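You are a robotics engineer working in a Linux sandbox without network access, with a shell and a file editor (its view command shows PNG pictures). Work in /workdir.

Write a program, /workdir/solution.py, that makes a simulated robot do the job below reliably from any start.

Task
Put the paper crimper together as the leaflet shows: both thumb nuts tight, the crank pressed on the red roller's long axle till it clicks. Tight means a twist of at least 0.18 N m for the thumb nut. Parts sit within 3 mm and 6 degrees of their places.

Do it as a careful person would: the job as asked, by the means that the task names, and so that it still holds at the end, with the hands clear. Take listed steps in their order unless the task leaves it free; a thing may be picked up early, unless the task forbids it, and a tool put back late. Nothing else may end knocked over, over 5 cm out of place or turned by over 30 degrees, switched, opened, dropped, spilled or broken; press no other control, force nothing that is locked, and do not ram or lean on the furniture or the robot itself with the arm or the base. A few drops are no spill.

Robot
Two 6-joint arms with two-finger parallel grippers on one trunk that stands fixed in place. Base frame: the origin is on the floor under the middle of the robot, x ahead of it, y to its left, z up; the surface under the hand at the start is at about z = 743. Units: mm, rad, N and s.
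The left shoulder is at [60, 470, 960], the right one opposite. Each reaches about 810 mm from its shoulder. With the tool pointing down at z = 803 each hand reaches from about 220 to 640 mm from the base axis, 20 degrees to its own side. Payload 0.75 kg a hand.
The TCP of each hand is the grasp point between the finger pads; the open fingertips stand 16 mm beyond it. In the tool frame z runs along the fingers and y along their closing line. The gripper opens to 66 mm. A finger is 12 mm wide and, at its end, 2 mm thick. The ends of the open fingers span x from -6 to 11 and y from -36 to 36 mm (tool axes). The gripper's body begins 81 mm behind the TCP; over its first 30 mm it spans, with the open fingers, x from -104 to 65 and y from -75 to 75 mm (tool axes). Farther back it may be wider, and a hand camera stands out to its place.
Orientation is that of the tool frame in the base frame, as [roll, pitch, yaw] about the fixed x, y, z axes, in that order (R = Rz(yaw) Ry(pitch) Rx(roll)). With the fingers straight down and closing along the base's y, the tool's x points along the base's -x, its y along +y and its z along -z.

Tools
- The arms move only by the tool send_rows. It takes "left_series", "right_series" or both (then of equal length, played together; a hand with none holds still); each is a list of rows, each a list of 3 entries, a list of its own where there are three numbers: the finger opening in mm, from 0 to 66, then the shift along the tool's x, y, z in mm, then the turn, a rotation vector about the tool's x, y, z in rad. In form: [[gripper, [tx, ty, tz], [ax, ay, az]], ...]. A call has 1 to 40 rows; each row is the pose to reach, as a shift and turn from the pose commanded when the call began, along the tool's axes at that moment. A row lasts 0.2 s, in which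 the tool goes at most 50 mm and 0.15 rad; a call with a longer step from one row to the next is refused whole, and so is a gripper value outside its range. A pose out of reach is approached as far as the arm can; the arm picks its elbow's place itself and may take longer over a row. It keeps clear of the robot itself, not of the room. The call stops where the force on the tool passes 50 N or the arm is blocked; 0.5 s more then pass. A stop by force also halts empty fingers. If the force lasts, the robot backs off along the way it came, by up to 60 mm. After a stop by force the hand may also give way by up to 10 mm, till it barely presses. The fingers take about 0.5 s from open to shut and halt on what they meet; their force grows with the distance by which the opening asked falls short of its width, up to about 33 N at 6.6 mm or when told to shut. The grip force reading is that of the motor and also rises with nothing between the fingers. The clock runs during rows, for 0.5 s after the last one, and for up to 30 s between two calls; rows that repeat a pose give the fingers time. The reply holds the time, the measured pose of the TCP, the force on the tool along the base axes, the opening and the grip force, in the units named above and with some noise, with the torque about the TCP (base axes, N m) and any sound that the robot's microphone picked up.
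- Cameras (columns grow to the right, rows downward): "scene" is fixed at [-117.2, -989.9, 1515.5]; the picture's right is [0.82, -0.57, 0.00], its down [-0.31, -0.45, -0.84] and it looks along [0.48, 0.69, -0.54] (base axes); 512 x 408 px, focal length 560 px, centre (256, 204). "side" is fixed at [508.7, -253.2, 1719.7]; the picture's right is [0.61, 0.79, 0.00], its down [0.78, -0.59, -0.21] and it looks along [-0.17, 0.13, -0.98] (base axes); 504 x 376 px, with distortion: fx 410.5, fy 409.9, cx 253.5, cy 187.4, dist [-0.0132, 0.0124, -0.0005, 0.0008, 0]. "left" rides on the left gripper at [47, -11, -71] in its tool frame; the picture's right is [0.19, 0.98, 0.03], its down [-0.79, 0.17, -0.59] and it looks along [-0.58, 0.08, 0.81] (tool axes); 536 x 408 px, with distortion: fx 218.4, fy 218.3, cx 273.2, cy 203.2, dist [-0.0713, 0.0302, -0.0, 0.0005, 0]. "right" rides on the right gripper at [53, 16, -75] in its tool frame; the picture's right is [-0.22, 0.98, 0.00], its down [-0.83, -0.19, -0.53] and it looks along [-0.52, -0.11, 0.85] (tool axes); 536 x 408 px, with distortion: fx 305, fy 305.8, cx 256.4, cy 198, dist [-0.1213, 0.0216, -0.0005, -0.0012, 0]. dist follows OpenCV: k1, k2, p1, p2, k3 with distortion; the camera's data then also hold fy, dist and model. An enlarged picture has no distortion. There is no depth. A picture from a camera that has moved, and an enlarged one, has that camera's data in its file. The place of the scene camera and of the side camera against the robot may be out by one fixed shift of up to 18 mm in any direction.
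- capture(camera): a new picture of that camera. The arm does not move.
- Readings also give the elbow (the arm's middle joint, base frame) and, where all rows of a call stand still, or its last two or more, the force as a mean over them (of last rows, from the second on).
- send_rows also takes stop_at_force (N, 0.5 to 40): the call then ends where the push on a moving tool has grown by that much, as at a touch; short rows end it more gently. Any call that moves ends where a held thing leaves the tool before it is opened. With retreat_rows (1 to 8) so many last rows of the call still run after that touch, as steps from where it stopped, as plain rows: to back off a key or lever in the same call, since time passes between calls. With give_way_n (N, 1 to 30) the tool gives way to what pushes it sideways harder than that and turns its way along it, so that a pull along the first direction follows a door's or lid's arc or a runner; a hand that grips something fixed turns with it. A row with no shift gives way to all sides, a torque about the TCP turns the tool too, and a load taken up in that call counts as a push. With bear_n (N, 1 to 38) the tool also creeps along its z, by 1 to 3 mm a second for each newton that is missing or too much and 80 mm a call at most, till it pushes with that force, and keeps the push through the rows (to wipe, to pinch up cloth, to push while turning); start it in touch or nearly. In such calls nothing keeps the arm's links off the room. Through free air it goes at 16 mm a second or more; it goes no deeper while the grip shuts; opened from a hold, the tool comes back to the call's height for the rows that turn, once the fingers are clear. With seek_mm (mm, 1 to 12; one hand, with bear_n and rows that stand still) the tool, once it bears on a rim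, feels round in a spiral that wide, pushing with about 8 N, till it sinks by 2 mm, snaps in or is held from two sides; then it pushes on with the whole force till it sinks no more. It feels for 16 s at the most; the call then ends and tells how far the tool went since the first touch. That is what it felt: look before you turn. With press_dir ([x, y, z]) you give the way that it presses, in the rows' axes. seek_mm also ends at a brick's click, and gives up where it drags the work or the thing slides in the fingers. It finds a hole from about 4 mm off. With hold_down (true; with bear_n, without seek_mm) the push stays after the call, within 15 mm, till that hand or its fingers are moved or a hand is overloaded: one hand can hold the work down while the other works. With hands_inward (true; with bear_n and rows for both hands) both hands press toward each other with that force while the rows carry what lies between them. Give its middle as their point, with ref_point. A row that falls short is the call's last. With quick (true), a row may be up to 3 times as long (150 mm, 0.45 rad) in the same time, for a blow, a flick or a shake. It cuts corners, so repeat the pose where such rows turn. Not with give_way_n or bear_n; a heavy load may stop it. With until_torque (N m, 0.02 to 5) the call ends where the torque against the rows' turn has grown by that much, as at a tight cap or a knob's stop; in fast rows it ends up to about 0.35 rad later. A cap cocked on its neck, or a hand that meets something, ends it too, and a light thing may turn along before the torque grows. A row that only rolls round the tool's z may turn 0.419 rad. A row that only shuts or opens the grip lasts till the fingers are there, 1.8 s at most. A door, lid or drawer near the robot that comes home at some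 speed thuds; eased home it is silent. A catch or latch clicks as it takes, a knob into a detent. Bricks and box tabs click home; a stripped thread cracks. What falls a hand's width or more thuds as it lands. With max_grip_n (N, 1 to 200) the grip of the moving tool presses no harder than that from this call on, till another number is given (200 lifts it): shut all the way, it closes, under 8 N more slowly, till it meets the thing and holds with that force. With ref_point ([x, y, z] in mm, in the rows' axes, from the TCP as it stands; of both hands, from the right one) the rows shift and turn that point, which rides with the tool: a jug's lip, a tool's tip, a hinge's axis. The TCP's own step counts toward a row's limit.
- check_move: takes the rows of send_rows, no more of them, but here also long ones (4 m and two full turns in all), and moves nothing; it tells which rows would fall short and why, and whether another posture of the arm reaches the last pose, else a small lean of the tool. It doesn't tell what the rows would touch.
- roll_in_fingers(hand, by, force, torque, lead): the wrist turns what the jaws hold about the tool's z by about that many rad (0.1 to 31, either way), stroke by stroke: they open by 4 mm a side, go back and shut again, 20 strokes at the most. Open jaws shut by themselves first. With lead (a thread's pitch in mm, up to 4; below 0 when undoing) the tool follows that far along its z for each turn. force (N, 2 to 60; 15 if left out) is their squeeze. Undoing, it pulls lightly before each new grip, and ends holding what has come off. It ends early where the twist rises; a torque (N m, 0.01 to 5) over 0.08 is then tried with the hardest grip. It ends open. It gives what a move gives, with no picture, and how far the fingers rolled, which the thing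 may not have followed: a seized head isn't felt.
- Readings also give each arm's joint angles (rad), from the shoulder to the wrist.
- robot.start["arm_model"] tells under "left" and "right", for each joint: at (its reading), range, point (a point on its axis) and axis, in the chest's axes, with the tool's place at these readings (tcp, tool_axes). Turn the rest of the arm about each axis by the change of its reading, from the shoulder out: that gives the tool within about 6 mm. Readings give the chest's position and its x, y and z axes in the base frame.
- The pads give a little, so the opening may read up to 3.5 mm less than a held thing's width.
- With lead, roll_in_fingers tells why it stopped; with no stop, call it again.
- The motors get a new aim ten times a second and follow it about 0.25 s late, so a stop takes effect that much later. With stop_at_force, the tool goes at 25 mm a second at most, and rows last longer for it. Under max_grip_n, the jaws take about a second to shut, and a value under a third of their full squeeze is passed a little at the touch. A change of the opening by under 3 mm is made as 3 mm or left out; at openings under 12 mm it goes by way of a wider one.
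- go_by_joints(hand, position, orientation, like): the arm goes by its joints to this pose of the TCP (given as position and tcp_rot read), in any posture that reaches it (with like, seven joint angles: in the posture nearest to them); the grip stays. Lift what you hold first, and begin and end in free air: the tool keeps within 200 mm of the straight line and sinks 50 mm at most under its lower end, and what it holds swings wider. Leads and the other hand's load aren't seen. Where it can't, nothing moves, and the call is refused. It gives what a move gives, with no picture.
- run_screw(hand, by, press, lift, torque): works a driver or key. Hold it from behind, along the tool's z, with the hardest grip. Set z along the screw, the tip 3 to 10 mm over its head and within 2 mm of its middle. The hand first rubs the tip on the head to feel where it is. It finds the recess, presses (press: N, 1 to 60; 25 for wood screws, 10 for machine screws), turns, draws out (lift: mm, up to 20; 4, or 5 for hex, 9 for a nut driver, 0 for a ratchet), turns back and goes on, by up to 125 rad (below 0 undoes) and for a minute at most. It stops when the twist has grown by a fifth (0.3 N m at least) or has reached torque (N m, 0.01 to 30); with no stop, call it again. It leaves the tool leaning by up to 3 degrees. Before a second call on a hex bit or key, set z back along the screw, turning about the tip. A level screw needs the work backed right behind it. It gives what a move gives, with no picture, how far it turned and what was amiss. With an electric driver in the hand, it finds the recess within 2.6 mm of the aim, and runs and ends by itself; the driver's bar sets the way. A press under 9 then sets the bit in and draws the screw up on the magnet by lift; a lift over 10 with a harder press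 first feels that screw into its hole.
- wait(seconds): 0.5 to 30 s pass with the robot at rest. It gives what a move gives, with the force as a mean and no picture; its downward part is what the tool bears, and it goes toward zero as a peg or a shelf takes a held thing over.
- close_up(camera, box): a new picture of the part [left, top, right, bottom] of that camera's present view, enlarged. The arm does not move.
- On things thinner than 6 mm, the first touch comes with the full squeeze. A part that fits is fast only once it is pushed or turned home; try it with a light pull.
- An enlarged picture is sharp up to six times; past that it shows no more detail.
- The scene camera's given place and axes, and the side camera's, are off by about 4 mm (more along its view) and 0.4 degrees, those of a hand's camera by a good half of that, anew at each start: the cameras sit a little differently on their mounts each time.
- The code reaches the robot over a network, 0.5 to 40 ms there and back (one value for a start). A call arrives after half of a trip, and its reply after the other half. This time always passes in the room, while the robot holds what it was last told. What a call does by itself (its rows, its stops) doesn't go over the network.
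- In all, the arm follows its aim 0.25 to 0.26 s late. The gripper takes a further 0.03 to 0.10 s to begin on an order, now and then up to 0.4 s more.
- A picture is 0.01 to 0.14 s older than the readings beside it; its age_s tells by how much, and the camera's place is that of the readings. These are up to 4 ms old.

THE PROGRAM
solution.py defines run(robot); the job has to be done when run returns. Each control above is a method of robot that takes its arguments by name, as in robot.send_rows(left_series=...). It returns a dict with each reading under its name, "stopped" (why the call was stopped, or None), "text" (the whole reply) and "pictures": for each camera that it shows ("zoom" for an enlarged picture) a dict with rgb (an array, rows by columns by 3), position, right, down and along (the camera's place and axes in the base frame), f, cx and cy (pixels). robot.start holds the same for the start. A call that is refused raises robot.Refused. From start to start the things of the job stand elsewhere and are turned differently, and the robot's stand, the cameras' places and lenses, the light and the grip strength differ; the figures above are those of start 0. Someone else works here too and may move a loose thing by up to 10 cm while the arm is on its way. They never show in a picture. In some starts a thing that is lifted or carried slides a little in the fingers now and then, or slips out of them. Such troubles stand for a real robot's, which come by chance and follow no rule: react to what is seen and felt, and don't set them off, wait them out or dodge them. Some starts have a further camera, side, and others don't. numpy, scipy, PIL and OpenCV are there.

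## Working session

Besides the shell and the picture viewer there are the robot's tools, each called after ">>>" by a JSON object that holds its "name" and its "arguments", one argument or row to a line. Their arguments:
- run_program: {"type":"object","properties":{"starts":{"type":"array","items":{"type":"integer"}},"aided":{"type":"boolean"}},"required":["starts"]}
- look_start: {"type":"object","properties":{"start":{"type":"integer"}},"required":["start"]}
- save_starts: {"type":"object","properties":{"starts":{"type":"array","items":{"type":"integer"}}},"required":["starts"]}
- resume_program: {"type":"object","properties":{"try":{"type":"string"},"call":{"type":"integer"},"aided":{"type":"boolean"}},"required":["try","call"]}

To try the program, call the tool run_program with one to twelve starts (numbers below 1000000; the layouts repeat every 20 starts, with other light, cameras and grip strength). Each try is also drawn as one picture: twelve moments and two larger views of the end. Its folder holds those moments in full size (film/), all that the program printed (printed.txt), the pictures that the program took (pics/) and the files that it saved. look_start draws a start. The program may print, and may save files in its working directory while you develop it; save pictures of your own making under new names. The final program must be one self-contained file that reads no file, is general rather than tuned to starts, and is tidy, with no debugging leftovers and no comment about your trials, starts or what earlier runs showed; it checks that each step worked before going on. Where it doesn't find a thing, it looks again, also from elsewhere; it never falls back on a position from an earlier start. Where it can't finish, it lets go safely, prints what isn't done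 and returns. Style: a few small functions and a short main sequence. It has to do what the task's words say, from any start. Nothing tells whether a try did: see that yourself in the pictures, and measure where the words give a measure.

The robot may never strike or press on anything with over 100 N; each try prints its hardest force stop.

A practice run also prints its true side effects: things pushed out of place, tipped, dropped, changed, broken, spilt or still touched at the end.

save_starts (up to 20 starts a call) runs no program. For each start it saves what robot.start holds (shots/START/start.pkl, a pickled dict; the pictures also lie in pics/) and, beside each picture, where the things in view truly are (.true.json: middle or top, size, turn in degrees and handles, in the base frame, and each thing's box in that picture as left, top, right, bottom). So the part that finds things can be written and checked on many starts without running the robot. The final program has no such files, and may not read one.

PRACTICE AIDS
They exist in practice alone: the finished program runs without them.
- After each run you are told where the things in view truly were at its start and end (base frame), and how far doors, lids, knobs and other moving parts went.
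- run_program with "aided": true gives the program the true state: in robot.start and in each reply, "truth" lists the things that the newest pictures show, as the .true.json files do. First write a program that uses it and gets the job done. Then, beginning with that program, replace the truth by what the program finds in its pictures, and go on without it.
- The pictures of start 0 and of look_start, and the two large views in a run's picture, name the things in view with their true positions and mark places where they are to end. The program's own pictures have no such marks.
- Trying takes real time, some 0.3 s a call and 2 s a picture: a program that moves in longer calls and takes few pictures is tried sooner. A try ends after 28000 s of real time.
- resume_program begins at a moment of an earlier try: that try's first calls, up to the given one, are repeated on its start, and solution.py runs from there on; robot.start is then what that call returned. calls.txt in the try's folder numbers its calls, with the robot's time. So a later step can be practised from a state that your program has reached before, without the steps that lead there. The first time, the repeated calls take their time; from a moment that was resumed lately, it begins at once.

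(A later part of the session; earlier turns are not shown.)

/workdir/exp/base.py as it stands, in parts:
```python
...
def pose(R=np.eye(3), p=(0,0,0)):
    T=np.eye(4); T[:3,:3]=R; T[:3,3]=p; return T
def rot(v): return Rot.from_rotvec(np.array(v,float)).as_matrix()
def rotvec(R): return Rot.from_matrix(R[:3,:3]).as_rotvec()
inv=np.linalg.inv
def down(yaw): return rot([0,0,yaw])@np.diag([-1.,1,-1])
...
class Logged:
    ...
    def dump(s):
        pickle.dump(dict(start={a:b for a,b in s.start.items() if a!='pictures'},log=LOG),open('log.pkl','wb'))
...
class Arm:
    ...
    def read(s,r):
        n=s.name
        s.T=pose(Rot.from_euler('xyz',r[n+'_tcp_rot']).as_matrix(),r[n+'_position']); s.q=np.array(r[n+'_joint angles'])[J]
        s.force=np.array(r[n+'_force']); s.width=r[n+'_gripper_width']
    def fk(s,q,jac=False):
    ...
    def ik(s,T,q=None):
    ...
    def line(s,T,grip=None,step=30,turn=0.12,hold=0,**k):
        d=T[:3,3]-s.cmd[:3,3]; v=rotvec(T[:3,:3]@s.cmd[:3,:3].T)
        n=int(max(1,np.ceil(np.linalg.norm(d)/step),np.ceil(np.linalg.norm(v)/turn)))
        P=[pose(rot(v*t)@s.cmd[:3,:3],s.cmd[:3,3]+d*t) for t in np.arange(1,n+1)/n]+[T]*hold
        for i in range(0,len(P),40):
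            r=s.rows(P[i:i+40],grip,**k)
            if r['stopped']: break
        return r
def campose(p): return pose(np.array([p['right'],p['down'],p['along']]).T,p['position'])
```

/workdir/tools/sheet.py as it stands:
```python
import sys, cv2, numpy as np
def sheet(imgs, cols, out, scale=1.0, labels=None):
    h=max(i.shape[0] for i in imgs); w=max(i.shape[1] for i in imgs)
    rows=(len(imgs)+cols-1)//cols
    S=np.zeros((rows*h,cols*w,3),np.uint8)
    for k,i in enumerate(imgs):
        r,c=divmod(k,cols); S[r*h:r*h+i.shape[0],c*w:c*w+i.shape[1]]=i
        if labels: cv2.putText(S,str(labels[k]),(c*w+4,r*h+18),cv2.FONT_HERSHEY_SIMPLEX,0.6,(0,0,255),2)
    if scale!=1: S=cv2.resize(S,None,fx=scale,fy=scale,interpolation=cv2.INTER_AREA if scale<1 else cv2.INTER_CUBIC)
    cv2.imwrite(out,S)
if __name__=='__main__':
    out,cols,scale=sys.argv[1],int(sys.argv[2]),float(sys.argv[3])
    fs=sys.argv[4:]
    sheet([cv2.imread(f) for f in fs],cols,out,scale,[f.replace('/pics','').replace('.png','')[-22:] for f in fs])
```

```bash
cd /workdir && python3 - <<'E'
import pickle,numpy as np,sys
sys.path+=['exp','tools']
from base import *
from sheet import sheet
np.set_printoptions(precision=1,suppress=True,linewidth=200)
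D=pickle.load(open('runs/004_start8/log.pkl','rb')); L=D['log']
for c in ('send_rows','capture'): print(c,np.mean([e['dt'] for e in L if e['call']==c]))
print([e['reply'].get('picnames') for e in L[:4]])
class R: start=D['start']
A=Arm(R,'right')
for i,e in enumerate(L):
    if e['call']=='send_rows' and (i<24 or i>65):
        A.read(e['reply']); C=e['note']['cmd']; qc=A.ik(C); qm=A.ik(A.T)
        if i>100 and i%2: continue
        print(i,round(e['dt'],2),C[:3,3],A.T[:3,3],'dq',(qm-qc)*1000,'F',A.force, (A.fk(A.q)-A.T)[:3,3] if i<24 else '')
ims=[e['reply']['pictures']['right']['rgb'][...,::-1] for e in L if e['call']=='capture']
sheet(ims[0:32:4]+ims[-5:-1],4,'view/a.png',0.9)
E
```

```text
send_rows 0.5650328583187527
capture 0.579216667123743
[[], [], [], None]
1 0.46 [ 320.6 -147.2 1044.5] [ 320.6 -147.2 1044.5] dq [0. 0. 0. 0. 0. 0.] F [-0.4 -0.2 -1.1] [-0.3  0.3  0.2]
2 0.99 [ 392.8 -232.7  928.4] [ 393.1 -233.2  927.8] dq [-2.5  0.1  2.2  2.3 -2.8  2.7] F [-7.2 -3.8 -0.8] [-0.4 -0.2 -0.3]
4 0.97 [ 360.4 -257.7  938.5] [ 361.3 -256.7  934.1] dq [-1.6 15.9 -6.1  4.3  0.9 -0.3] F [7.3 3.7 0.1] [0.4 0.3 0.3]
6 1.04 [ 308.6 -269.5  987.5] [ 309.9 -268.6  985.8] dq [-4.9 10.4 -6.8  6.3  1.3 -2. ] F [3.7 5.  1.5] [ 0.3 -0.3 -0. ]
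8 1.14 [ 389.2 -358.6  933.2] [ 385.9 -356.9  932.8] dq [ 3.5 -4.7  9.1  5.   0.7  3.2] F [-6.  -1.1 -1.8] [ 0.1 -0.4 -0.1]
10 1.09 [ 396.  -310.7  966.8] [ 396.8 -309.8  963.3] dq [-2.5 12.3 -3.9  7.9 -0.2 -4.8] F [6.2 2.5 0.1] [ 0.2 -0.   0. ]
12 2.11 [ 430.9 -247.4  977.6] [ 428.7 -248.2  977.6] dq [-2.2 -6.9  9.9  8.5 -2.1  2.7] F [-7.1 -5.9 -3.4] [ 0.3  0.1 -0. ]
14 0.97 [ 470.1 -306.4  985.9] [ 471.6 -305.7  980.1] dq [-3.5 18.5 -7.7  8.7  3.9 -6.6] F [9.5 3.7 2.3] [ 0.4 -0.2  0.4]
16 0.9 [ 489.9 -208.2 1001. ] [ 487.4 -207.2  999.8] dq [ 2.4 -4.7 10.2  6.  -4.4  4.7] F [-8.2 -5.8 -3.5] [-0.2  0.4 -0.3]
18 0.7 [ 456.  -236.1  971.3] [ 456.2 -233.7  963.2] dq [ 2.6 21.2 -5.6  3.   0.5  2.9] F [7.1 5.8 0.2] [-0.2 -0.1 -0.5]
20 1.03 [ 517.  -293.6  974.4] [ 515.3 -294.3  973. ] dq [-1.8 -5.7 14.4  4.8 -5.7  1.2] F [-10.   -6.3  -3.8] [-0.   0.   0.6]
22 0.97 [ 410.5 -333.4  937.1] [ 409.  -330.5  934.3] dq [ 6.3 11.1 -4.3  3.4  8.5  7.6] F [ 7.3  1.9 -0.8] [-0.1 -0.2 -0.2]
66 1.02 [ 476.8 -159.1  950. ] [ 474.9 -159.1  950.5] dq [ 0.9 -3.4  4.3  3.6  3.2 -1.1] F [-9.8 -6.8 -2.2] 
67 0.63 [ 477.8 -159.1  950. ] [ 476.  -158.1  951.3] dq [ 2.3 -0.7 -3.2  3.6  7.8  0.3] F [-9.3 -7.9 -2.3] 
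68 0.38 [ 478.8 -159.1  950. ] [ 476.4 -157.8  951. ] dq [ 3.5 -1.9  0.   3.6  5.9  1.4] F [-9.8 -6.1 -2.8] 
69 0.39 [ 479.8 -159.1  950. ] [ 477.  -157.7  950.5] dq [ 4.1 -3.   3.5  3.6  3.5  2.1] F [-9.  -7.1 -1.9] 
70 0.37 [ 480.8 -159.1  950. ] [ 478.5 -157.5  950.8] dq [ 3.8 -0.7 -1.4  3.6  6.1  3.8] F [-9.9 -7.6 -2.9] 
71 0.37 [ 481.8 -159.1  950. ] [ 479.1 -157.7  950.2] dq [ 4.  -1.7  2.2  3.6  4.4  3.9] F [-9.2 -7.5 -1.9] 
72 0.37 [ 482.8 -159.1  950. ] [ 480.6 -157.2  950.6] dq [ 4.1  0.5 -2.9  3.6  6.4  4.2] F [-8.2 -4.8 -1.2] 
73 0.38 [ 483.8 -159.1  950. ] [ 481.8 -157.3  950.8] dq [ 3.8 -0.9 -1.1  3.6  4.   3.8] F [-8.9 -8.  -2.3] 
74 0.49 [ 484.8 -159.1  950. ] [ 482.7 -157.2  950.7] dq [ 4.  -1.  -0.6  3.6  3.6  4. ] F [-9.5 -7.1 -2.1] 
75 0.44 [ 483.8 -159.1  950. ] [ 482.7 -157.2  950.7] dq [ 2.9  2.7 -7.1  3.6  6.4  2.9] F [-0.6 -0.6  0.6] 
76 0.41 [ 482.8 -159.1  950. ] [ 482.7 -157.2  950.7] dq [  1.8   6.4 -13.5   3.6   9.2   1.8] F [-0.5  0.3  1.3] 
77 0.4 [ 481.8 -159.1  950. ] [ 482.7 -157.2  950.2] dq [  0.6  10.2 -18.5   3.6  10.3   0.6] F [5.1 3.4 2.7] 
78 0.4 [ 480.8 -159.1  950. ] [ 481.9 -158.   948.6] dq [ -0.8  11.8 -16.    3.6   9.2  -0.8] F [5.3 5.  2.8] 
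79 0.37 [ 479.8 -159.1  950. ] [ 481.  -158.3  945.6] dq [ -1.4  17.6 -16.1   3.5   9.5  -1.4] F [8.1 5.6 1.3] 
80 0.4 [ 478.8 -159.1  950. ] [ 480.  -159.1  942.8] dq [ -2.6  21.7 -13.9   3.5   9.2  -2.6] F [9.7 6.3 1.4] 
81 0.59 [ 477.8 -159.1  950. ] [ 479.1 -158.9  941.9] dq [ -2.4  24.7 -16.    3.5  10.3  -2.4] F [9.8 8.  1.4] 
82 0.38 [ 476.8 -159.1  950. ] [ 477.4 -159.1  939.7] dq [ -2.   26.  -10.8   3.6   7.8  -2. ] F [11.8  7.6  0.4] 
83 0.4 [ 475.8 -159.1  950. ] [ 476.9 -159.5  939.8] dq [ -3.1  26.6 -12.2   3.6   8.6  -3.2] F [10.5  8.1  0.7] 
84 0.4 [ 474.8 -159.1  950. ] [ 476.1 -159.1  938.6] dq [ -2.8  28.8 -12.    3.6   6.1  -2.8] F [11.5  9.2  1. ] 
85 0.45 [ 473.8 -159.1  950. ] [ 475.5 -158.9  938.4] dq [ -2.9  30.8 -14.7   3.6   6.9  -3. ] F [11.   9.5  0.3] 
86 0.39 [ 472.8 -159.1  950. ] [ 474.5 -158.5  939.6] dq [ -2.4  29.5 -16.4   3.7   7.9  -2.4] F [10.7  8.2  1.9] 
87 0.39 [ 471.8 -159.1  950. ] [ 473.  -158.7  939.7] dq [ -2.1  28.9 -15.6   3.7   9.7  -2.2] F [10.5  7.7  1.1] 
88 0.64 [ 470.8 -159.1  950. ] [ 472.5 -158.4  939.8] dq [ -2.2  31.3 -20.1   3.7  11.7  -2.3] F [10.7  8.3  0.2] 
89 0.4 [ 469.8 -159.1  950. ] [ 471. -159.  940.] dq [ -2.6  27.9 -14.7   3.7   9.8  -2.7] F [11.1  9.4  1.2] 
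90 0.4 [ 468.8 -159.1  950. ] [ 469.4 -159.2  939.7] dq [-2.2 25.5 -9.4  3.8  6.9 -2.4] F [10.5  8.3  0.6] 
91 0.39 [ 469.8 -159.1  950. ] [ 469.3 -159.2  939.7] dq [-0.9 21.8 -3.   3.8  4.2 -1.1] F [ 1.8  1.3 -1.9] 
92 0.39 [ 470.8 -159.1  950. ] [ 469.2 -159.2  940.2] dq [ 0.4 17.8  2.1  3.8  3.   0.2] F [-2.2 -1.8 -3.5] 
93 0.41 [ 471.8 -159.1  950. ] [ 470.1 -158.7  942. ] dq [ 1.3 14.6  1.7  3.7  2.7  1.1] F [-4.3 -2.9 -3.3] 
94 0.39 [ 472.8 -159.1  950. ] [ 471.3 -159.1  943.4] dq [ 0.4 11.   3.1  3.7  1.9  0.3] F [-5.1 -3.  -3.5] 
95 0.52 [ 473.8 -159.1  950. ] [ 472.3 -158.   946.1] dq [ 2.1  8.5 -1.7  3.7  4.1  2. ] F [-6.4 -4.4 -2.1] 
96 0.37 [ 474.8 -159.1  950. ] [ 473.1 -158.7  947.4] dq [1.3 3.8 2.2 3.6 3.  1.2] F [-7.1 -4.7 -3.5] 
97 0.4 [ 475.8 -159.1  950. ] [ 473.6 -158.4  947.9] dq [2.3 0.9 5.5 3.6 0.6 2.3] F [-8.  -5.7 -2.8] 
98 0.38 [ 476.8 -159.1  950. ] [ 475.2 -158.1  949.7] dq [2.1 0.5 0.1 3.6 3.4 2. ] F [-9.1 -7.8 -2.1] 
99 0.38 [ 476.8 -158.1  950. ] [ 475.5 -158.   950.7] dq [ 0.4 -1.1 -0.4  3.6  5.5  0.3] F [-9.  -7.6 -2.3] 
100 0.42 [ 476.8 -157.1  950. ] [ 476.  -157.7  950.4] dq [-1.3 -1.1  0.6  3.6  4.5 -1.3] F [-9.8 -6.3 -2.8] 
102 0.5 [ 476.8 -155.1  950. ] [ 477.  -156.4  951. ] dq [-3.5  0.4 -4.1  3.6  7.6 -3.5] F [-9.8 -6.4 -3.2] 
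104 0.42 [ 476.8 -153.1  950. ] [ 477.3 -154.1  950.8] dq [-3.4  2.4 -6.8  3.6  8.4 -3.4] F [-7.5 -6.  -1.2] 
106 0.4 [ 476.8 -151.1  950. ] [ 477.2 -152.2  951.2] dq [-3.4  1.6 -6.9  3.6  9.2 -3.4] F [-9.8 -6.9 -3.2] 
108 0.39 [ 476.8 -153.1  950. ] [ 477.  -151.9  951.2] dq [  0.3   7.2 -16.7   3.6  13.4   0.3] F [-1.  -1.   1.5] 
110 0.39 [ 476.8 -155.1  950. ] [ 476.9 -152.2  949.9] dq [  3.   11.8 -20.3   3.6  12.5   3. ] F [3.4 4.4 2.5] 
112 0.37 [ 476.8 -157.1  950. ] [ 477.  -154.7  946.3] dq [  2.1  18.  -19.1   3.7  12.1   2.1] F [7.1 5.2 2.3] 
114 0.41 [ 476.8 -159.1  950. ] [ 476.1 -156.4  943.1] dq [  4.   21.1 -13.6   2.7   8.5   4.1] F [7.9 7.1 1.1] 
116 0.38 [ 476.8 -161.1  950. ] [ 475.9 -159.   939.6] dq [  3.   26.2 -10.7   3.6   7.5   2.9] F [11.3  9.   1.2] 
118 0.39 [ 476.8 -163.1  950. ] [ 476.5 -161.3  939.3] dq [  1.9  27.6 -12.1   3.5   7.5   1.8] F [11.3  8.1  0.9] 
120 0.41 [ 476.8 -165.1  950. ] [ 476.6 -162.8  939.6] dq [  2.6  29.  -15.5   3.5   9.5   2.5] F [10.6  8.6  0.6] 
122 0.42 [ 476.8 -167.1  950. ] [ 476.3 -164.9  939.7] dq [  2.8  27.6 -13.2   3.4   8.7   2.7] F [11.1  8.5  1.4] 
124 0.38 [ 476.8 -165.1  950. ] [ 476.2 -165.   939.7] dq [-0.4 22.  -3.5  3.4  4.6 -0.4] F [ 2.9  2.2 -1.8] 
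126 0.38 [ 476.8 -163.1  950. ] [ 475.9 -164.4  939.7] dq [-2.2 17.4  4.5  3.4  1.2 -2.3] F [ 1.4  1.5 -2.4] 
128 0.4 [ 476.8 -161.1  950. ] [ 476.2 -162.6  942.5] dq [-2.9 12.4  3.7  3.5  2.  -3. ] F [-3.3 -2.9 -3.4] 
130 0.39 [ 476.8 -159.1  950. ] [ 476.1 -160.9  945.9] dq [-3.2  6.4  2.6  3.6  5.  -3.3] F [-5.6 -4.4 -3.5] 
132 0.39 [ 476.8 -159.1  952. ] [ 475.4 -159.9  947.3] dq [-0.9  6.7  4.1  3.6  3.2 -0.9] F [-5.9 -4.6 -2.3] 
134 0.41 [ 476.8 -159.1  954. ] [ 476.4 -159.2  951. ] dq [-1.   8.8 -5.3  3.6  7.5 -1. ] F [-7.  -5.4 -2.3] 
136 0.37 [ 476.8 -159.1  956. ] [ 476.  -159.7  951.5] dq [-1.3  7.3  2.3  3.6  2.3 -1.3] F [-6.4 -4.2 -3.7] 
138 0.37 [ 476.8 -159.1  958. ] [ 476.1 -159.6  953.3] dq [-1.2  7.9  2.   3.6  2.1 -1.2] F [-6.2 -3.5 -3.2] 
140 0.39 [ 476.8 -159.1  956. ] [ 476.9 -158.9  954.3] dq [-1.1  7.5 -7.3  3.6  6.8 -1.1] F [ 0.4  0.1 -0.1] 
142 0.51 [ 476.8 -159.1  954. ] [ 477.9 -158.4  953.4] dq [ -1.5   8.6 -12.9   3.6   7.3  -1.5] F [5.5 2.9 2.4] 
144 0.37 [ 476.8 -159.1  952. ] [ 478.  -158.3  952.9] dq [ -1.4   7.9 -16.7   3.6  10.8  -1.4] F [5.  2.7 3. ] 
146 0.43 [ 476.8 -159.1  950. ] [ 478.  -158.3  951.6] dq [ -1.4   5.8 -15.5   3.6   9.6  -1.5] F [4.2 2.9 3.5] 
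148 0.38 [ 476.8 -159.1  948. ] [ 478.2 -158.2  949.9] dq [ -1.5   4.8 -14.8   3.6   7.9  -1.6] F [4.  3.1 2.7] 
150 0.38 [ 476.8 -159.1  946. ] [ 477.6 -158.8  947.2] dq [ -1.7   4.8 -12.4   3.6   9.6  -1.8] F [0.3 0.2 1.5] 
152 0.4 [ 476.8 -159.1  944. ] [ 477.6 -158.5  945.4] dq [ -1.3   3.7 -11.2   3.6   7.5  -1.4] F [4.6 4.1 2.4] 
154 0.39 [ 476.8 -159.1  942. ] [ 477.4 -158.7  944.3] dq [ -1.3   3.8 -14.4   3.6  12.6  -1.5] F [0.7 0.1 1.2] 
156 0.38 [ 476.8 -159.1  944. ] [ 477.4 -158.7  944.3] dq [-1.3  4.7 -9.1  3.6  6.5 -1.5] F [-2.8 -1.9 -0.3] 
158 0.38 [ 476.8 -159.1  946. ] [ 477.3 -158.8  944.3] dq [-1.4  4.8 -2.7  3.6 -0.1 -1.5] F [1.1 0.7 0.2] 
160 0.37 [ 476.8 -159.1  948. ] [ 476.5 -159.7  944.5] dq [-1.9  6.4  0.6  3.6  2.  -1.9] F [-4.5 -3.9 -1.6] 
162 0.37 [ 476.8 -159.1  950. ] [ 475.9 -160.1  945.2] dq [-1.8  8.1  2.1  3.6  3.9 -1.8] F [-5.3 -3.  -2.1] 
```

View /workdir/view/a.png

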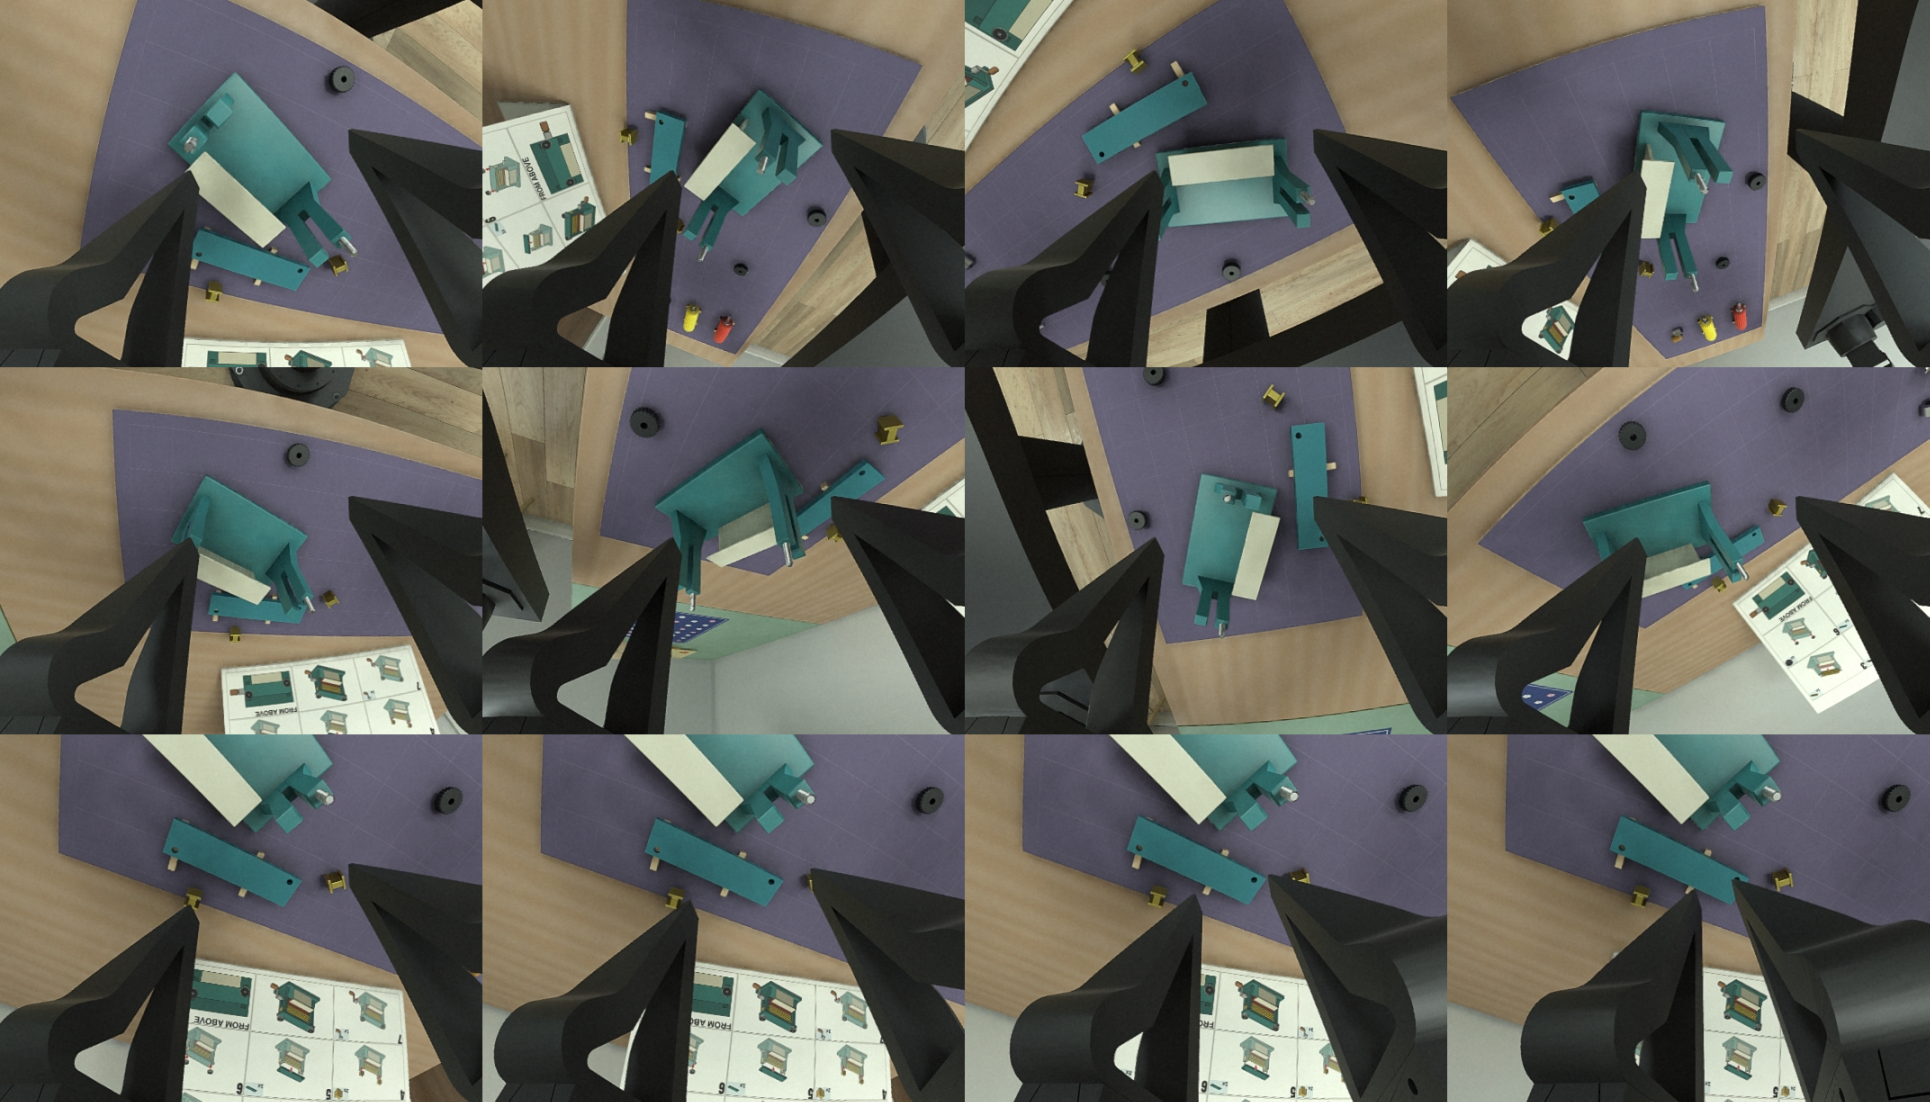

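```bash
cd /workdir && python3 - <<'E'
import pickle,numpy as np,sys
sys.path+=['exp','tools']
from base import *
np.set_printoptions(precision=1,suppress=True,linewidth=200)
img=np.full((900,1500,3),255,np.uint8)
for col,(run,name) in enumerate((('runs/004_start8','right'),('runs/004_start3','left'))):
    D=pickle.load(open(run+'/log.pkl','rb')); L=D['log']
    class R: start=D['start']
    A=Arm(R,name); QC=[];QM=[];QR=[]
    for i,e in enumerate(L):
        if e['call']=='send_rows' and 65<i<163:
            A.read(e['reply']); C=e['note']['cmd']; QC.append(A.ik(C)); QM.append(A.ik(A.T)); QR.append(A.q)
    QC,QM,QR=[np.array(x)*1000 for x in (QC,QM,QR)]
    for k,j in enumerate((0,1,2,4)):
        m=QC[:,j].mean(); sc=100/np.abs(QC[:,j]-m).max()/1.3
        for Q,c in ((QC,(255,0,0)),(QM,(0,0,255)),(QR,(0,160,0))):
            mm=m if col==0 or Q is QC else QM[:,j].mean()
            pts=np.c_[np.arange(len(Q))*7.5+col*750,110+k*220-(Q[:,j]-mm)*sc].astype(np.int32)
            cv2.polylines(img,[pts],False,c,1,cv2.LINE_AA)
        cv2.putText(img,f'j{j} 100px={100/sc:.0f}mrad',(col*750+500,30+k*220),0,0.5,(0,0,0))
cv2.imwrite('view/a.png',img)
E
```

```text
(no output)
```

View /workdir/view/a.png

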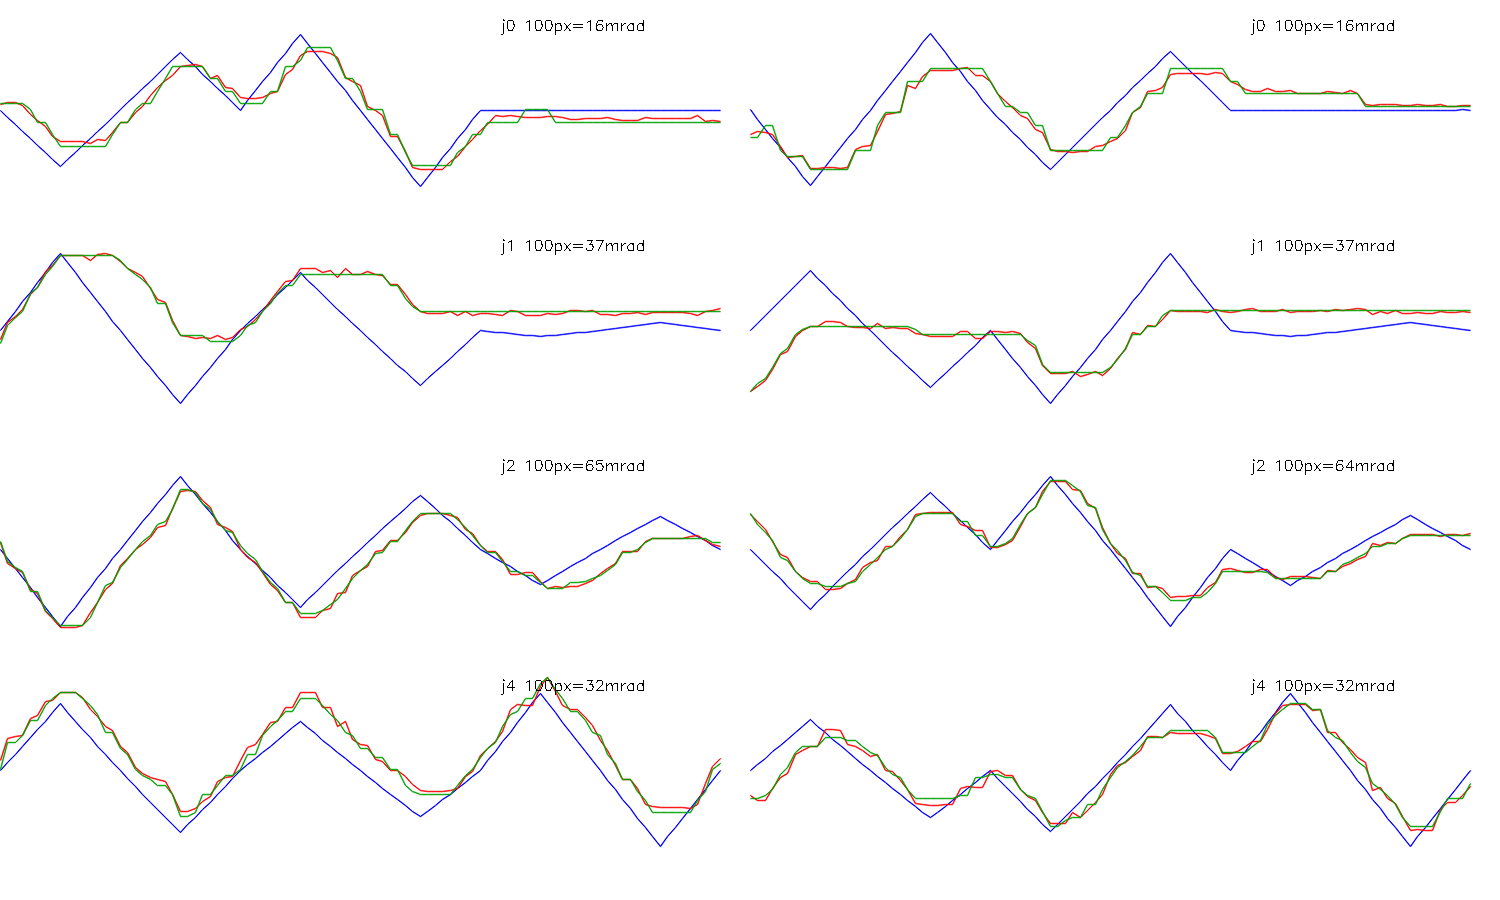

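```bash
cd /workdir && cat > exp/vis.py <<'E'
import numpy as np, cv2
from scipy.spatial import ConvexHull
from base import pose, rot, rotvec, inv, campose
def unit(v): v=np.asarray(v,float); return v/np.maximum(np.linalg.norm(v,axis=-1,keepdims=True),1e-9)
def box(x0,x1,y0,y1,z0,z1,r=0.):
    x0,x1=sorted((x0,x1));y0,y1=sorted((y0,y1))
    return np.array([[x,y,z] for x in(x0+r,x1-r) for y in(y0+r,y1-r) for z in(z0+r,z1-r)]),r
def turned(axis,at,*profile,n=24):
    a=(np.arange(n)+.5)*2*np.pi/n
    P=np.vstack([np.c_[at[0]+r*np.cos(a),at[1]+r*np.sin(a),np.full(n,h)] for h,r in profile])
    return np.roll(P,(axis+1)%3,axis=1),0.
class Model:
    def __init__(s,solids,step=2.5):
        s.solids=solids; s.planes=[]; E=[]; off=0
        for k,(V,r) in enumerate(solids):
            H=ConvexHull(V); eq=H.equations
            pl=np.unique(np.round(eq,5),axis=0); pl[:,3]-=r; s.planes.append(pl)
            for a,nb in enumerate(H.neighbors):
                for m,b in enumerate(nb):
                    if b>a and eq[a,:3]@eq[b,:3]<0.9999:
                        i,j=np.delete(H.simplices[a],m); L=np.linalg.norm(V[i]-V[j]); n=max(1,int(round(L/step)))
                        for t in (np.arange(n)+.5)/n: E.append((k,i+off,j+off,t,*eq[a,:3],*eq[b,:3],L/n))
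            off+=len(V)
        E=np.array(E); s.owner,s.i,s.j=E[:,:3].astype(int).T; s.t=E[:,3]; s.na=E[:,4:7]; s.nb=E[:,7:10]; s.len=E[:,10]
        s.set(solids)
        Q=s.P+s.r[:,None]*unit(s.na+s.nb); keep=np.ones(len(Q),bool)
        for k,pl in enumerate(s.planes): keep&=((Q@pl[:,:3].T+pl[:,3]).max(1)>0.15)|(s.owner==k)
        for n in 'owner i j t na nb len'.split(): setattr(s,n,getattr(s,n)[keep])
        s.set(solids)
    def set(s,solids):
        V=np.vstack([v for v,_ in solids]); s.V=V
        s.r=np.array([r for _,r in solids])[s.owner]
        s.P=V[s.i]*(1-s.t[:,None])+V[s.j]*s.t[:,None]; s.d=unit(V[s.j]-V[s.i])
    def hides(s,P,eye,owner=None,grow=0.):
        hid=np.zeros(len(P),bool)
        for k,pl in enumerate(s.planes):
            a=P@pl[:,:3].T+pl[:,3]-grow; b=pl[:,:3]@eye+pl[:,3]-grow
            with np.errstate(all='ignore'): t=a/(a-b)
            lo=np.where(a>b,t,0).max(1).clip(0); hi=np.where(a<=b,t,1).min(1).clip(max=1)
            hid|=(lo<hi)&(True if owner is None else owner!=k)
        return hid
    def edges(s,eye):
        v=unit(eye-s.P); fa=(v*s.na).sum(1); fb=(v*s.nb).sum(1)
        sil=fa*fb<0; cre=(fa>.12)&(fb>.12)&((s.na*s.nb).sum(1)<.8)
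        mid=unit(s.na+s.nb); m=unit(np.cross(s.d,v)); m*=np.sign((m*mid).sum(1))[:,None]
        idx=np.flatnonzero((sil|cre)&(np.abs((v*s.d).sum(1))<.985))
        o=np.where(sil[:,None],m,mid)[idx]; P=s.P[idx]+s.r[idx,None]*o
        ok=~s.hides(P,eye,s.owner[idx])
        return idx[ok],P[ok],m[idx][ok],o[ok],sil[idx][ok]
class View:
    def __init__(s,p):
        s.K=np.array([[p['f'],0,p['cx']-.5],[0,p.get('fy',p['f']),p['cy']-.5],[0,0,1]])
        s.rgb=p['rgb']; s.T=campose(p); s.T[:3,:3]=rot(rotvec(s.T))
        if 'dist' in p: s.rgb=cv2.undistort(s.rgb,s.K,np.array(p['dist'],float))
        s.img=cv2.GaussianBlur(np.log(s.rgb.astype(np.float32)+25),(0,0),0.8)
    def px(s,Pc):
        u=Pc@s.K.T; return u[...,:2]/np.maximum(u[...,2:],1e-3)
    def inside(s,u,m=3):
        h,w=s.rgb.shape[:2]; return (u[...,0]>m)&(u[...,0]<w-1-m)&(u[...,1]>m)&(u[...,1]<h-1-m)
    def at(s,u):
        u=u.astype(np.float32); return cv2.remap(s.img,u[...,0],u[...,1],cv2.INTER_LINEAR,borderMode=cv2.BORDER_REPLICATE)
def ap(T,P): return P@T[:3,:3].T+T[:3,3]
def measure(view,M,T,L,mask=None):
    """T: model->camera"""
    eye=inv(T)[:3,3]; idx,P,m,o,sil=M.edges(eye)
    Pc=ap(T,P); u=view.px(Pc); t=unit(view.px(ap(T,P+M.d[idx]*.1))-u); n=t[:,::-1]*[1,-1]
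    g=((view.px(ap(T,P+m*.1))-u)*n).sum(1)*10; n=n*np.sign(g)[:,None]; g=np.abs(g)
    ok=view.inside(u)&(Pc[:,2]>15)
    if mask is not None: ok&=~mask(u,Pc)
    idx,P,m,o,sil,u,n,t,g=[x[ok] for x in(idx,P,m,o,sil,u,n,t,g)]
    k=np.arange(-L-1,L+1.01,.5); U=u[:,None]+k[None,:,None]*n[:,None]
    a,b,c=[view.at(U+w*t[:,None]) for w in(-1.2,0,1.2)]
    S=(a+b+c)/3; G=np.linalg.norm(S[:,4:]-S[:,:-4],axis=2)/2; Gt=np.linalg.norm(c-a,axis=2)[:,2:-2]/2.4
    k=k[2:-2]
    pk=(G[:,1:-1]>=G[:,:-2])&(G[:,1:-1]>G[:,2:])
    den=G[:,:-2]-2*G[:,1:-1]+G[:,2:]
    pos=k[1:-1]+np.where(pk,.25*(G[:,:-2]-G[:,2:])/np.minimum(den,-1e-9),0)
    st=np.maximum(G-1.5*Gt,0)[:,1:-1]*pk
    st=st**2/(st**2+.04**2)*(1+st*5)
    return dict(idx=idx,P=P,m=m,o=o,sil=sil,u=u,n=n,g=g,pos=pos,st=st)
def assign(e,pred,sig):
    w=e['st']*np.exp(-.5*((e['pos']-pred[:,None])/sig)**2); W=w.sum(1)
    return (w*e['pos']).sum(1)/(W+1e-9),W/(W+.15)*np.where(e['sil'],1,.3)
def fit(view,M,T,sigs=(8,4,2,1),mask=None,prior=(20,.1)):
    T0=T.copy(); c=M.V.mean(0); x=np.zeros(6); Pr=np.diag(1/np.repeat(prior,3)**2)
    for sig in sigs:
        e=measure(view,M,T,int(3*sig+1),mask)
        Jm=np.c_[e['m'],np.cross(e['P']-c,e['m'])]*e['g'][:,None]; d=np.zeros(6)
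        for _ in range(8):
            r,w=assign(e,Jm@d,sig); w=w/sig**2
            d=np.linalg.solve(Jm.T@(Jm*w[:,None])+Pr,Jm.T@(w*r)-Pr@x)
        x+=d; R=rot(d[3:]); T=T@pose(R,c-R@c+d[:3])
    r,w=assign(e,Jm@d,sig)
    return T,w[e['sil']].mean(),np.sqrt((w*(r-Jm@d)**2).sum()/w.sum())
def shift_search(view,M,T,R=30,step=2,mask=None):
    e=measure(view,M,T,1,mask); sel=np.flatnonzero(e['sil']); sel=sel[::max(1,len(sel)//150)]
    g=np.arange(-R,R+1,step); S=np.stack(np.meshgrid(g,g),-1).reshape(-1,2)
    U=e['u'][sel][None]+S[:,None]; n=e['n'][sel]*step*1.
    G=np.linalg.norm(view.at(U+n)-view.at(U-n),axis=2)-np.linalg.norm(view.at(U+n[:,::-1]*[1,-1])-view.at(U-n[:,::-1]*[1,-1]),axis=2)
    b=S[np.tanh(G/.25).sum(1).argmax()]
    u0=e['u'].mean(0); a,c=[unit(inv(view.K)@np.r_[u,1]) for u in(u0,u0+b)]
    return pose(rot(np.cross(a,c)))@T
def draw(view,items,z=1):
    im=cv2.resize(view.rgb[...,::-1],None,fx=z,fy=z,interpolation=cv2.INTER_CUBIC).copy()
    for M,T in items:
        idx,P,m,o,sil=M.edges(inv(T)[:3,3])
        for u,s in zip(view.px(ap(T,P)),sil):
            if np.abs(u).max()<3000: cv2.circle(im,tuple((((u+.5)*z-.5)*16).astype(int)),12,(0,0,255) if s else (255,0,255),-1,cv2.LINE_AA,4)
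    return im
E
cat > exp/shapes.py <<'E'
from vis import *
FR=dict(L=77,W=48,H=10,rb=1.5,xi=57.5,xo=68.5,yi=4,yo=18,top=111,rp=1,zf=42,yf=27,zs=42,sx=63,sy=11.5,sr=2.9,st=129.5,
        tx=48,ty0=-44,ty1=-17,tz0=56,tz1=58,wx=43,wy0=-41,wy1=-38)
def frame(L,W,H,rb,xi,xo,yi,yo,top,rp,zf,yf,zs,sx,sy,sr,st,tx,ty0,ty1,tz0,tz1,wx,wy0,wy1):
    S=[box(-L,L,-W,W,0,H,rb),box(-tx,tx,ty0,ty1,tz0,tz1,.4),box(-wx,wx,wy0,wy1,H-3,tz0+.5,.4)]
    for a in(-1,1):
        S.append(box(a*xi,a*xo,-yi-3,yi+3,H-3,zs,rp))
        S.append(turned(2,(a*sx,a*sy),(top-1,sr),(st-.8,sr),(st,sr-.8),n=16))
        for b in(-1,1):
            S.append(box(a*xi,a*xo,b*yi,b*yo,H-3,top,rp))
            S.append((np.array([[a*x,b*y,z] for x in(xi+rp,xo-rp) for y,z in((yo-rp,zf),(yf-rp,H-1),(yo-rp-3,H-1))]),rp))
    return S
E
cat > exp/t1.py <<'E'
import pickle,sys,json
sys.path+=['tools']
from shapes import *
from sheet import sheet
from PIL import Image
M=Model(frame(**FR)); ims=[]
for run,c,yaw,s in(('003_start1',(373,33,740),-165,783/809),('003_start4',(424,5,741),-133,803/809),('003_start9',(453,-51,750),-12,807/809)):
    p=json.load(open(f'runs/{run}/pics/002_zoom.json')); p['rgb']=np.array(Image.open(f'runs/{run}/pics/002_zoom.png'))
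    v=View(p); T=inv(v.T)@pose(rot([0,0,np.radians(yaw)]),c); T[:3,3]/=s
    T=shift_search(v,M,T,80,4); T,q,r=fit(v,M,T,(8,8,4,4,2)); print(q,r)
    ims.append(draw(v,[(M,T)],1.3))
sheet(ims,3,'view/a.png')
E
python3 exp/t1.py
```

```text
0.7083262647508841 1.376454921149632
0.6875779606594767 1.5397353419214903
0.7947190529718788 1.477596424235945
```

View /workdir/view/a.png

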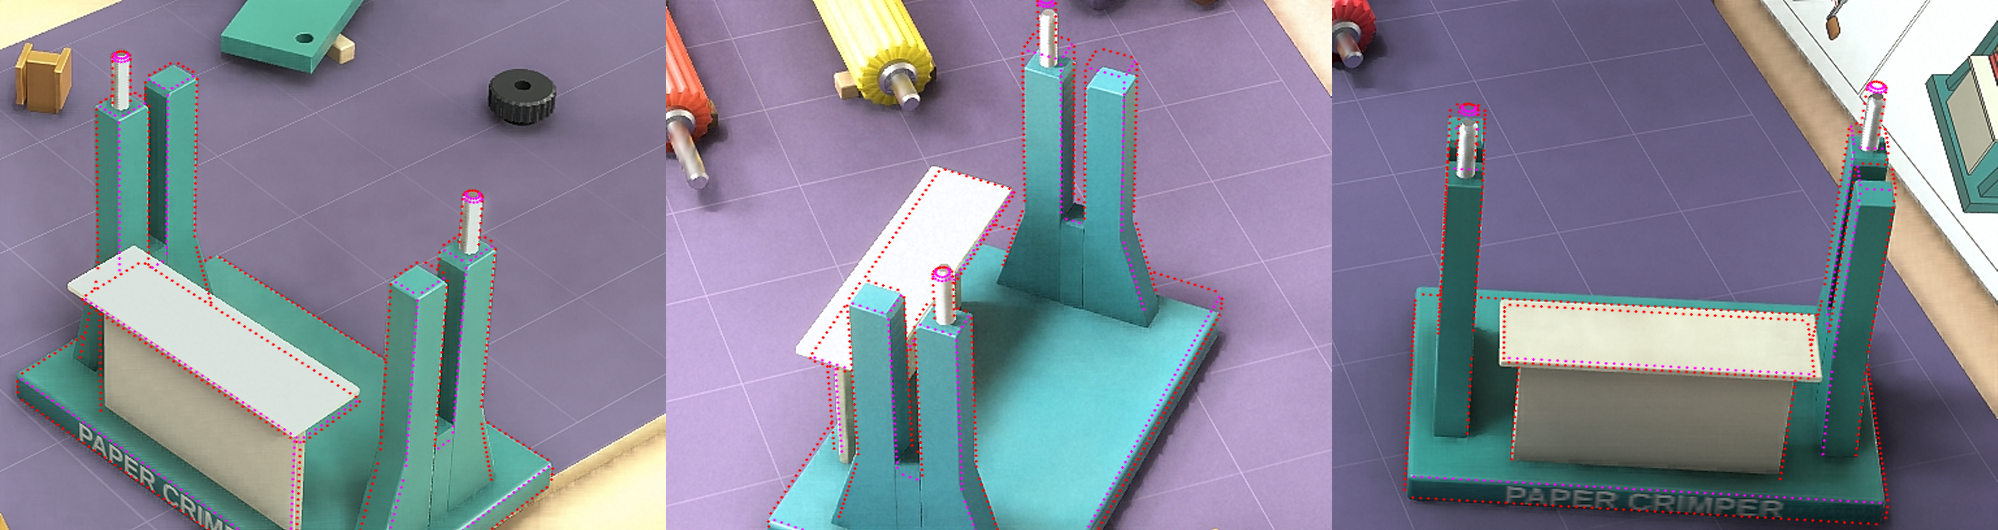

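```bash
cd /workdir && cat > exp/e2.py <<'E'
def run(robot0):
    robot=Logged(robot0)
    try: main(robot)
    finally: robot.dump()
def zoom(robot,name,C,c,rad):
    p=robot.start['pictures'][name]; H,W=p['rgb'].shape[:2]
    d=(inv(C)@np.r_[c,1])[:3]; x,y=d[:2]/d[2]
    k=p.get('dist',[0,0]); r2=x*x+y*y; g=1+k[0]*r2+k[1]*r2*r2
    u,v=p['cx']+p['f']*x*g,p['cy']+p['f']*y*g
    h=np.clip(rad*p['f']/d[2],H/12,H/2); w=h*W/H
    u=np.clip(u,w,W-w); v=np.clip(v,h,H-h)
    return robot.close_up(camera=name,box=[int(round(t)) for t in(u-w,v-h,u+w,v+h)])
def main(robot):
    rng=np.random.default_rng(int(robot.start['pictures']['left']['f']*10))
    arms={n:Arm(robot,n) for n in('left','right')}
    X={n:inv(A.T)@campose(robot.start['pictures'][n]) for n,A in arms.items()}
    home={n:pose(down(0),[300,A.pts[1][1],1080]) for n,A in arms.items()}
    for n,A in arms.items(): A.line(home[n],step=45)
    r=robot.capture(camera='scene'); C=campose(r['pictures']['scene'])
    if 'side' in robot.start['pictures']: robot.capture(camera='side')
    things=[t for t in robot.start['truth'] if any(w in t['name'] for w in('frame','roller','bearing','bridge','nut','crank'))]
    for t in things:
        robot.note=t; zoom(robot,'scene',C,t['centre'],max(t['size'])*.6+25)
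    for n,A in arms.items():
        for t in things:
            c=np.array(t['centre'])
            if (c[1]>0)!=(n=='left'): continue
            sh=A.pts[1]; az=np.arctan2(c[1]-sh[1],c[0]-sh[0])
            for k in range(2):
                for it in range(2000):
                    tilt=rng.uniform(-.1,.2+it/1500)
                    R=rot(np.array([np.sin(az),-np.cos(az),0])*tilt)@down(az+(0 if k==0 else rng.uniform(-1.8,1.8)))
                    dirn=R@np.array([-.25,0,.968])
                    p=c-dirn*rng.uniform(200,330)-R@X[n][:3,3]
                    body=np.array([p+R@[x,y,-81] for x in(-104,65) for y in(-75,75)])
                    if p[2]>915 and body[:,0].max()<660 and body[:,2].min()>915 and 250<np.linalg.norm(p-200*R[:,2]-sh)<590: break
                else: continue
                A.line(pose(R,p),step=45,turn=.14,hold=1)
                robot.note=t; zoom(robot,n,A.T@X[n],c,max(t['size'])*.55+35)
                if k==0: robot.note=dict(name='full'); zoom(robot,n,A.T@X[n],c,3000)
        A.line(home[n],step=45,turn=.14)
E
cat exp/base.py exp/e2.py > solution.py
```

```text
(no output)
```

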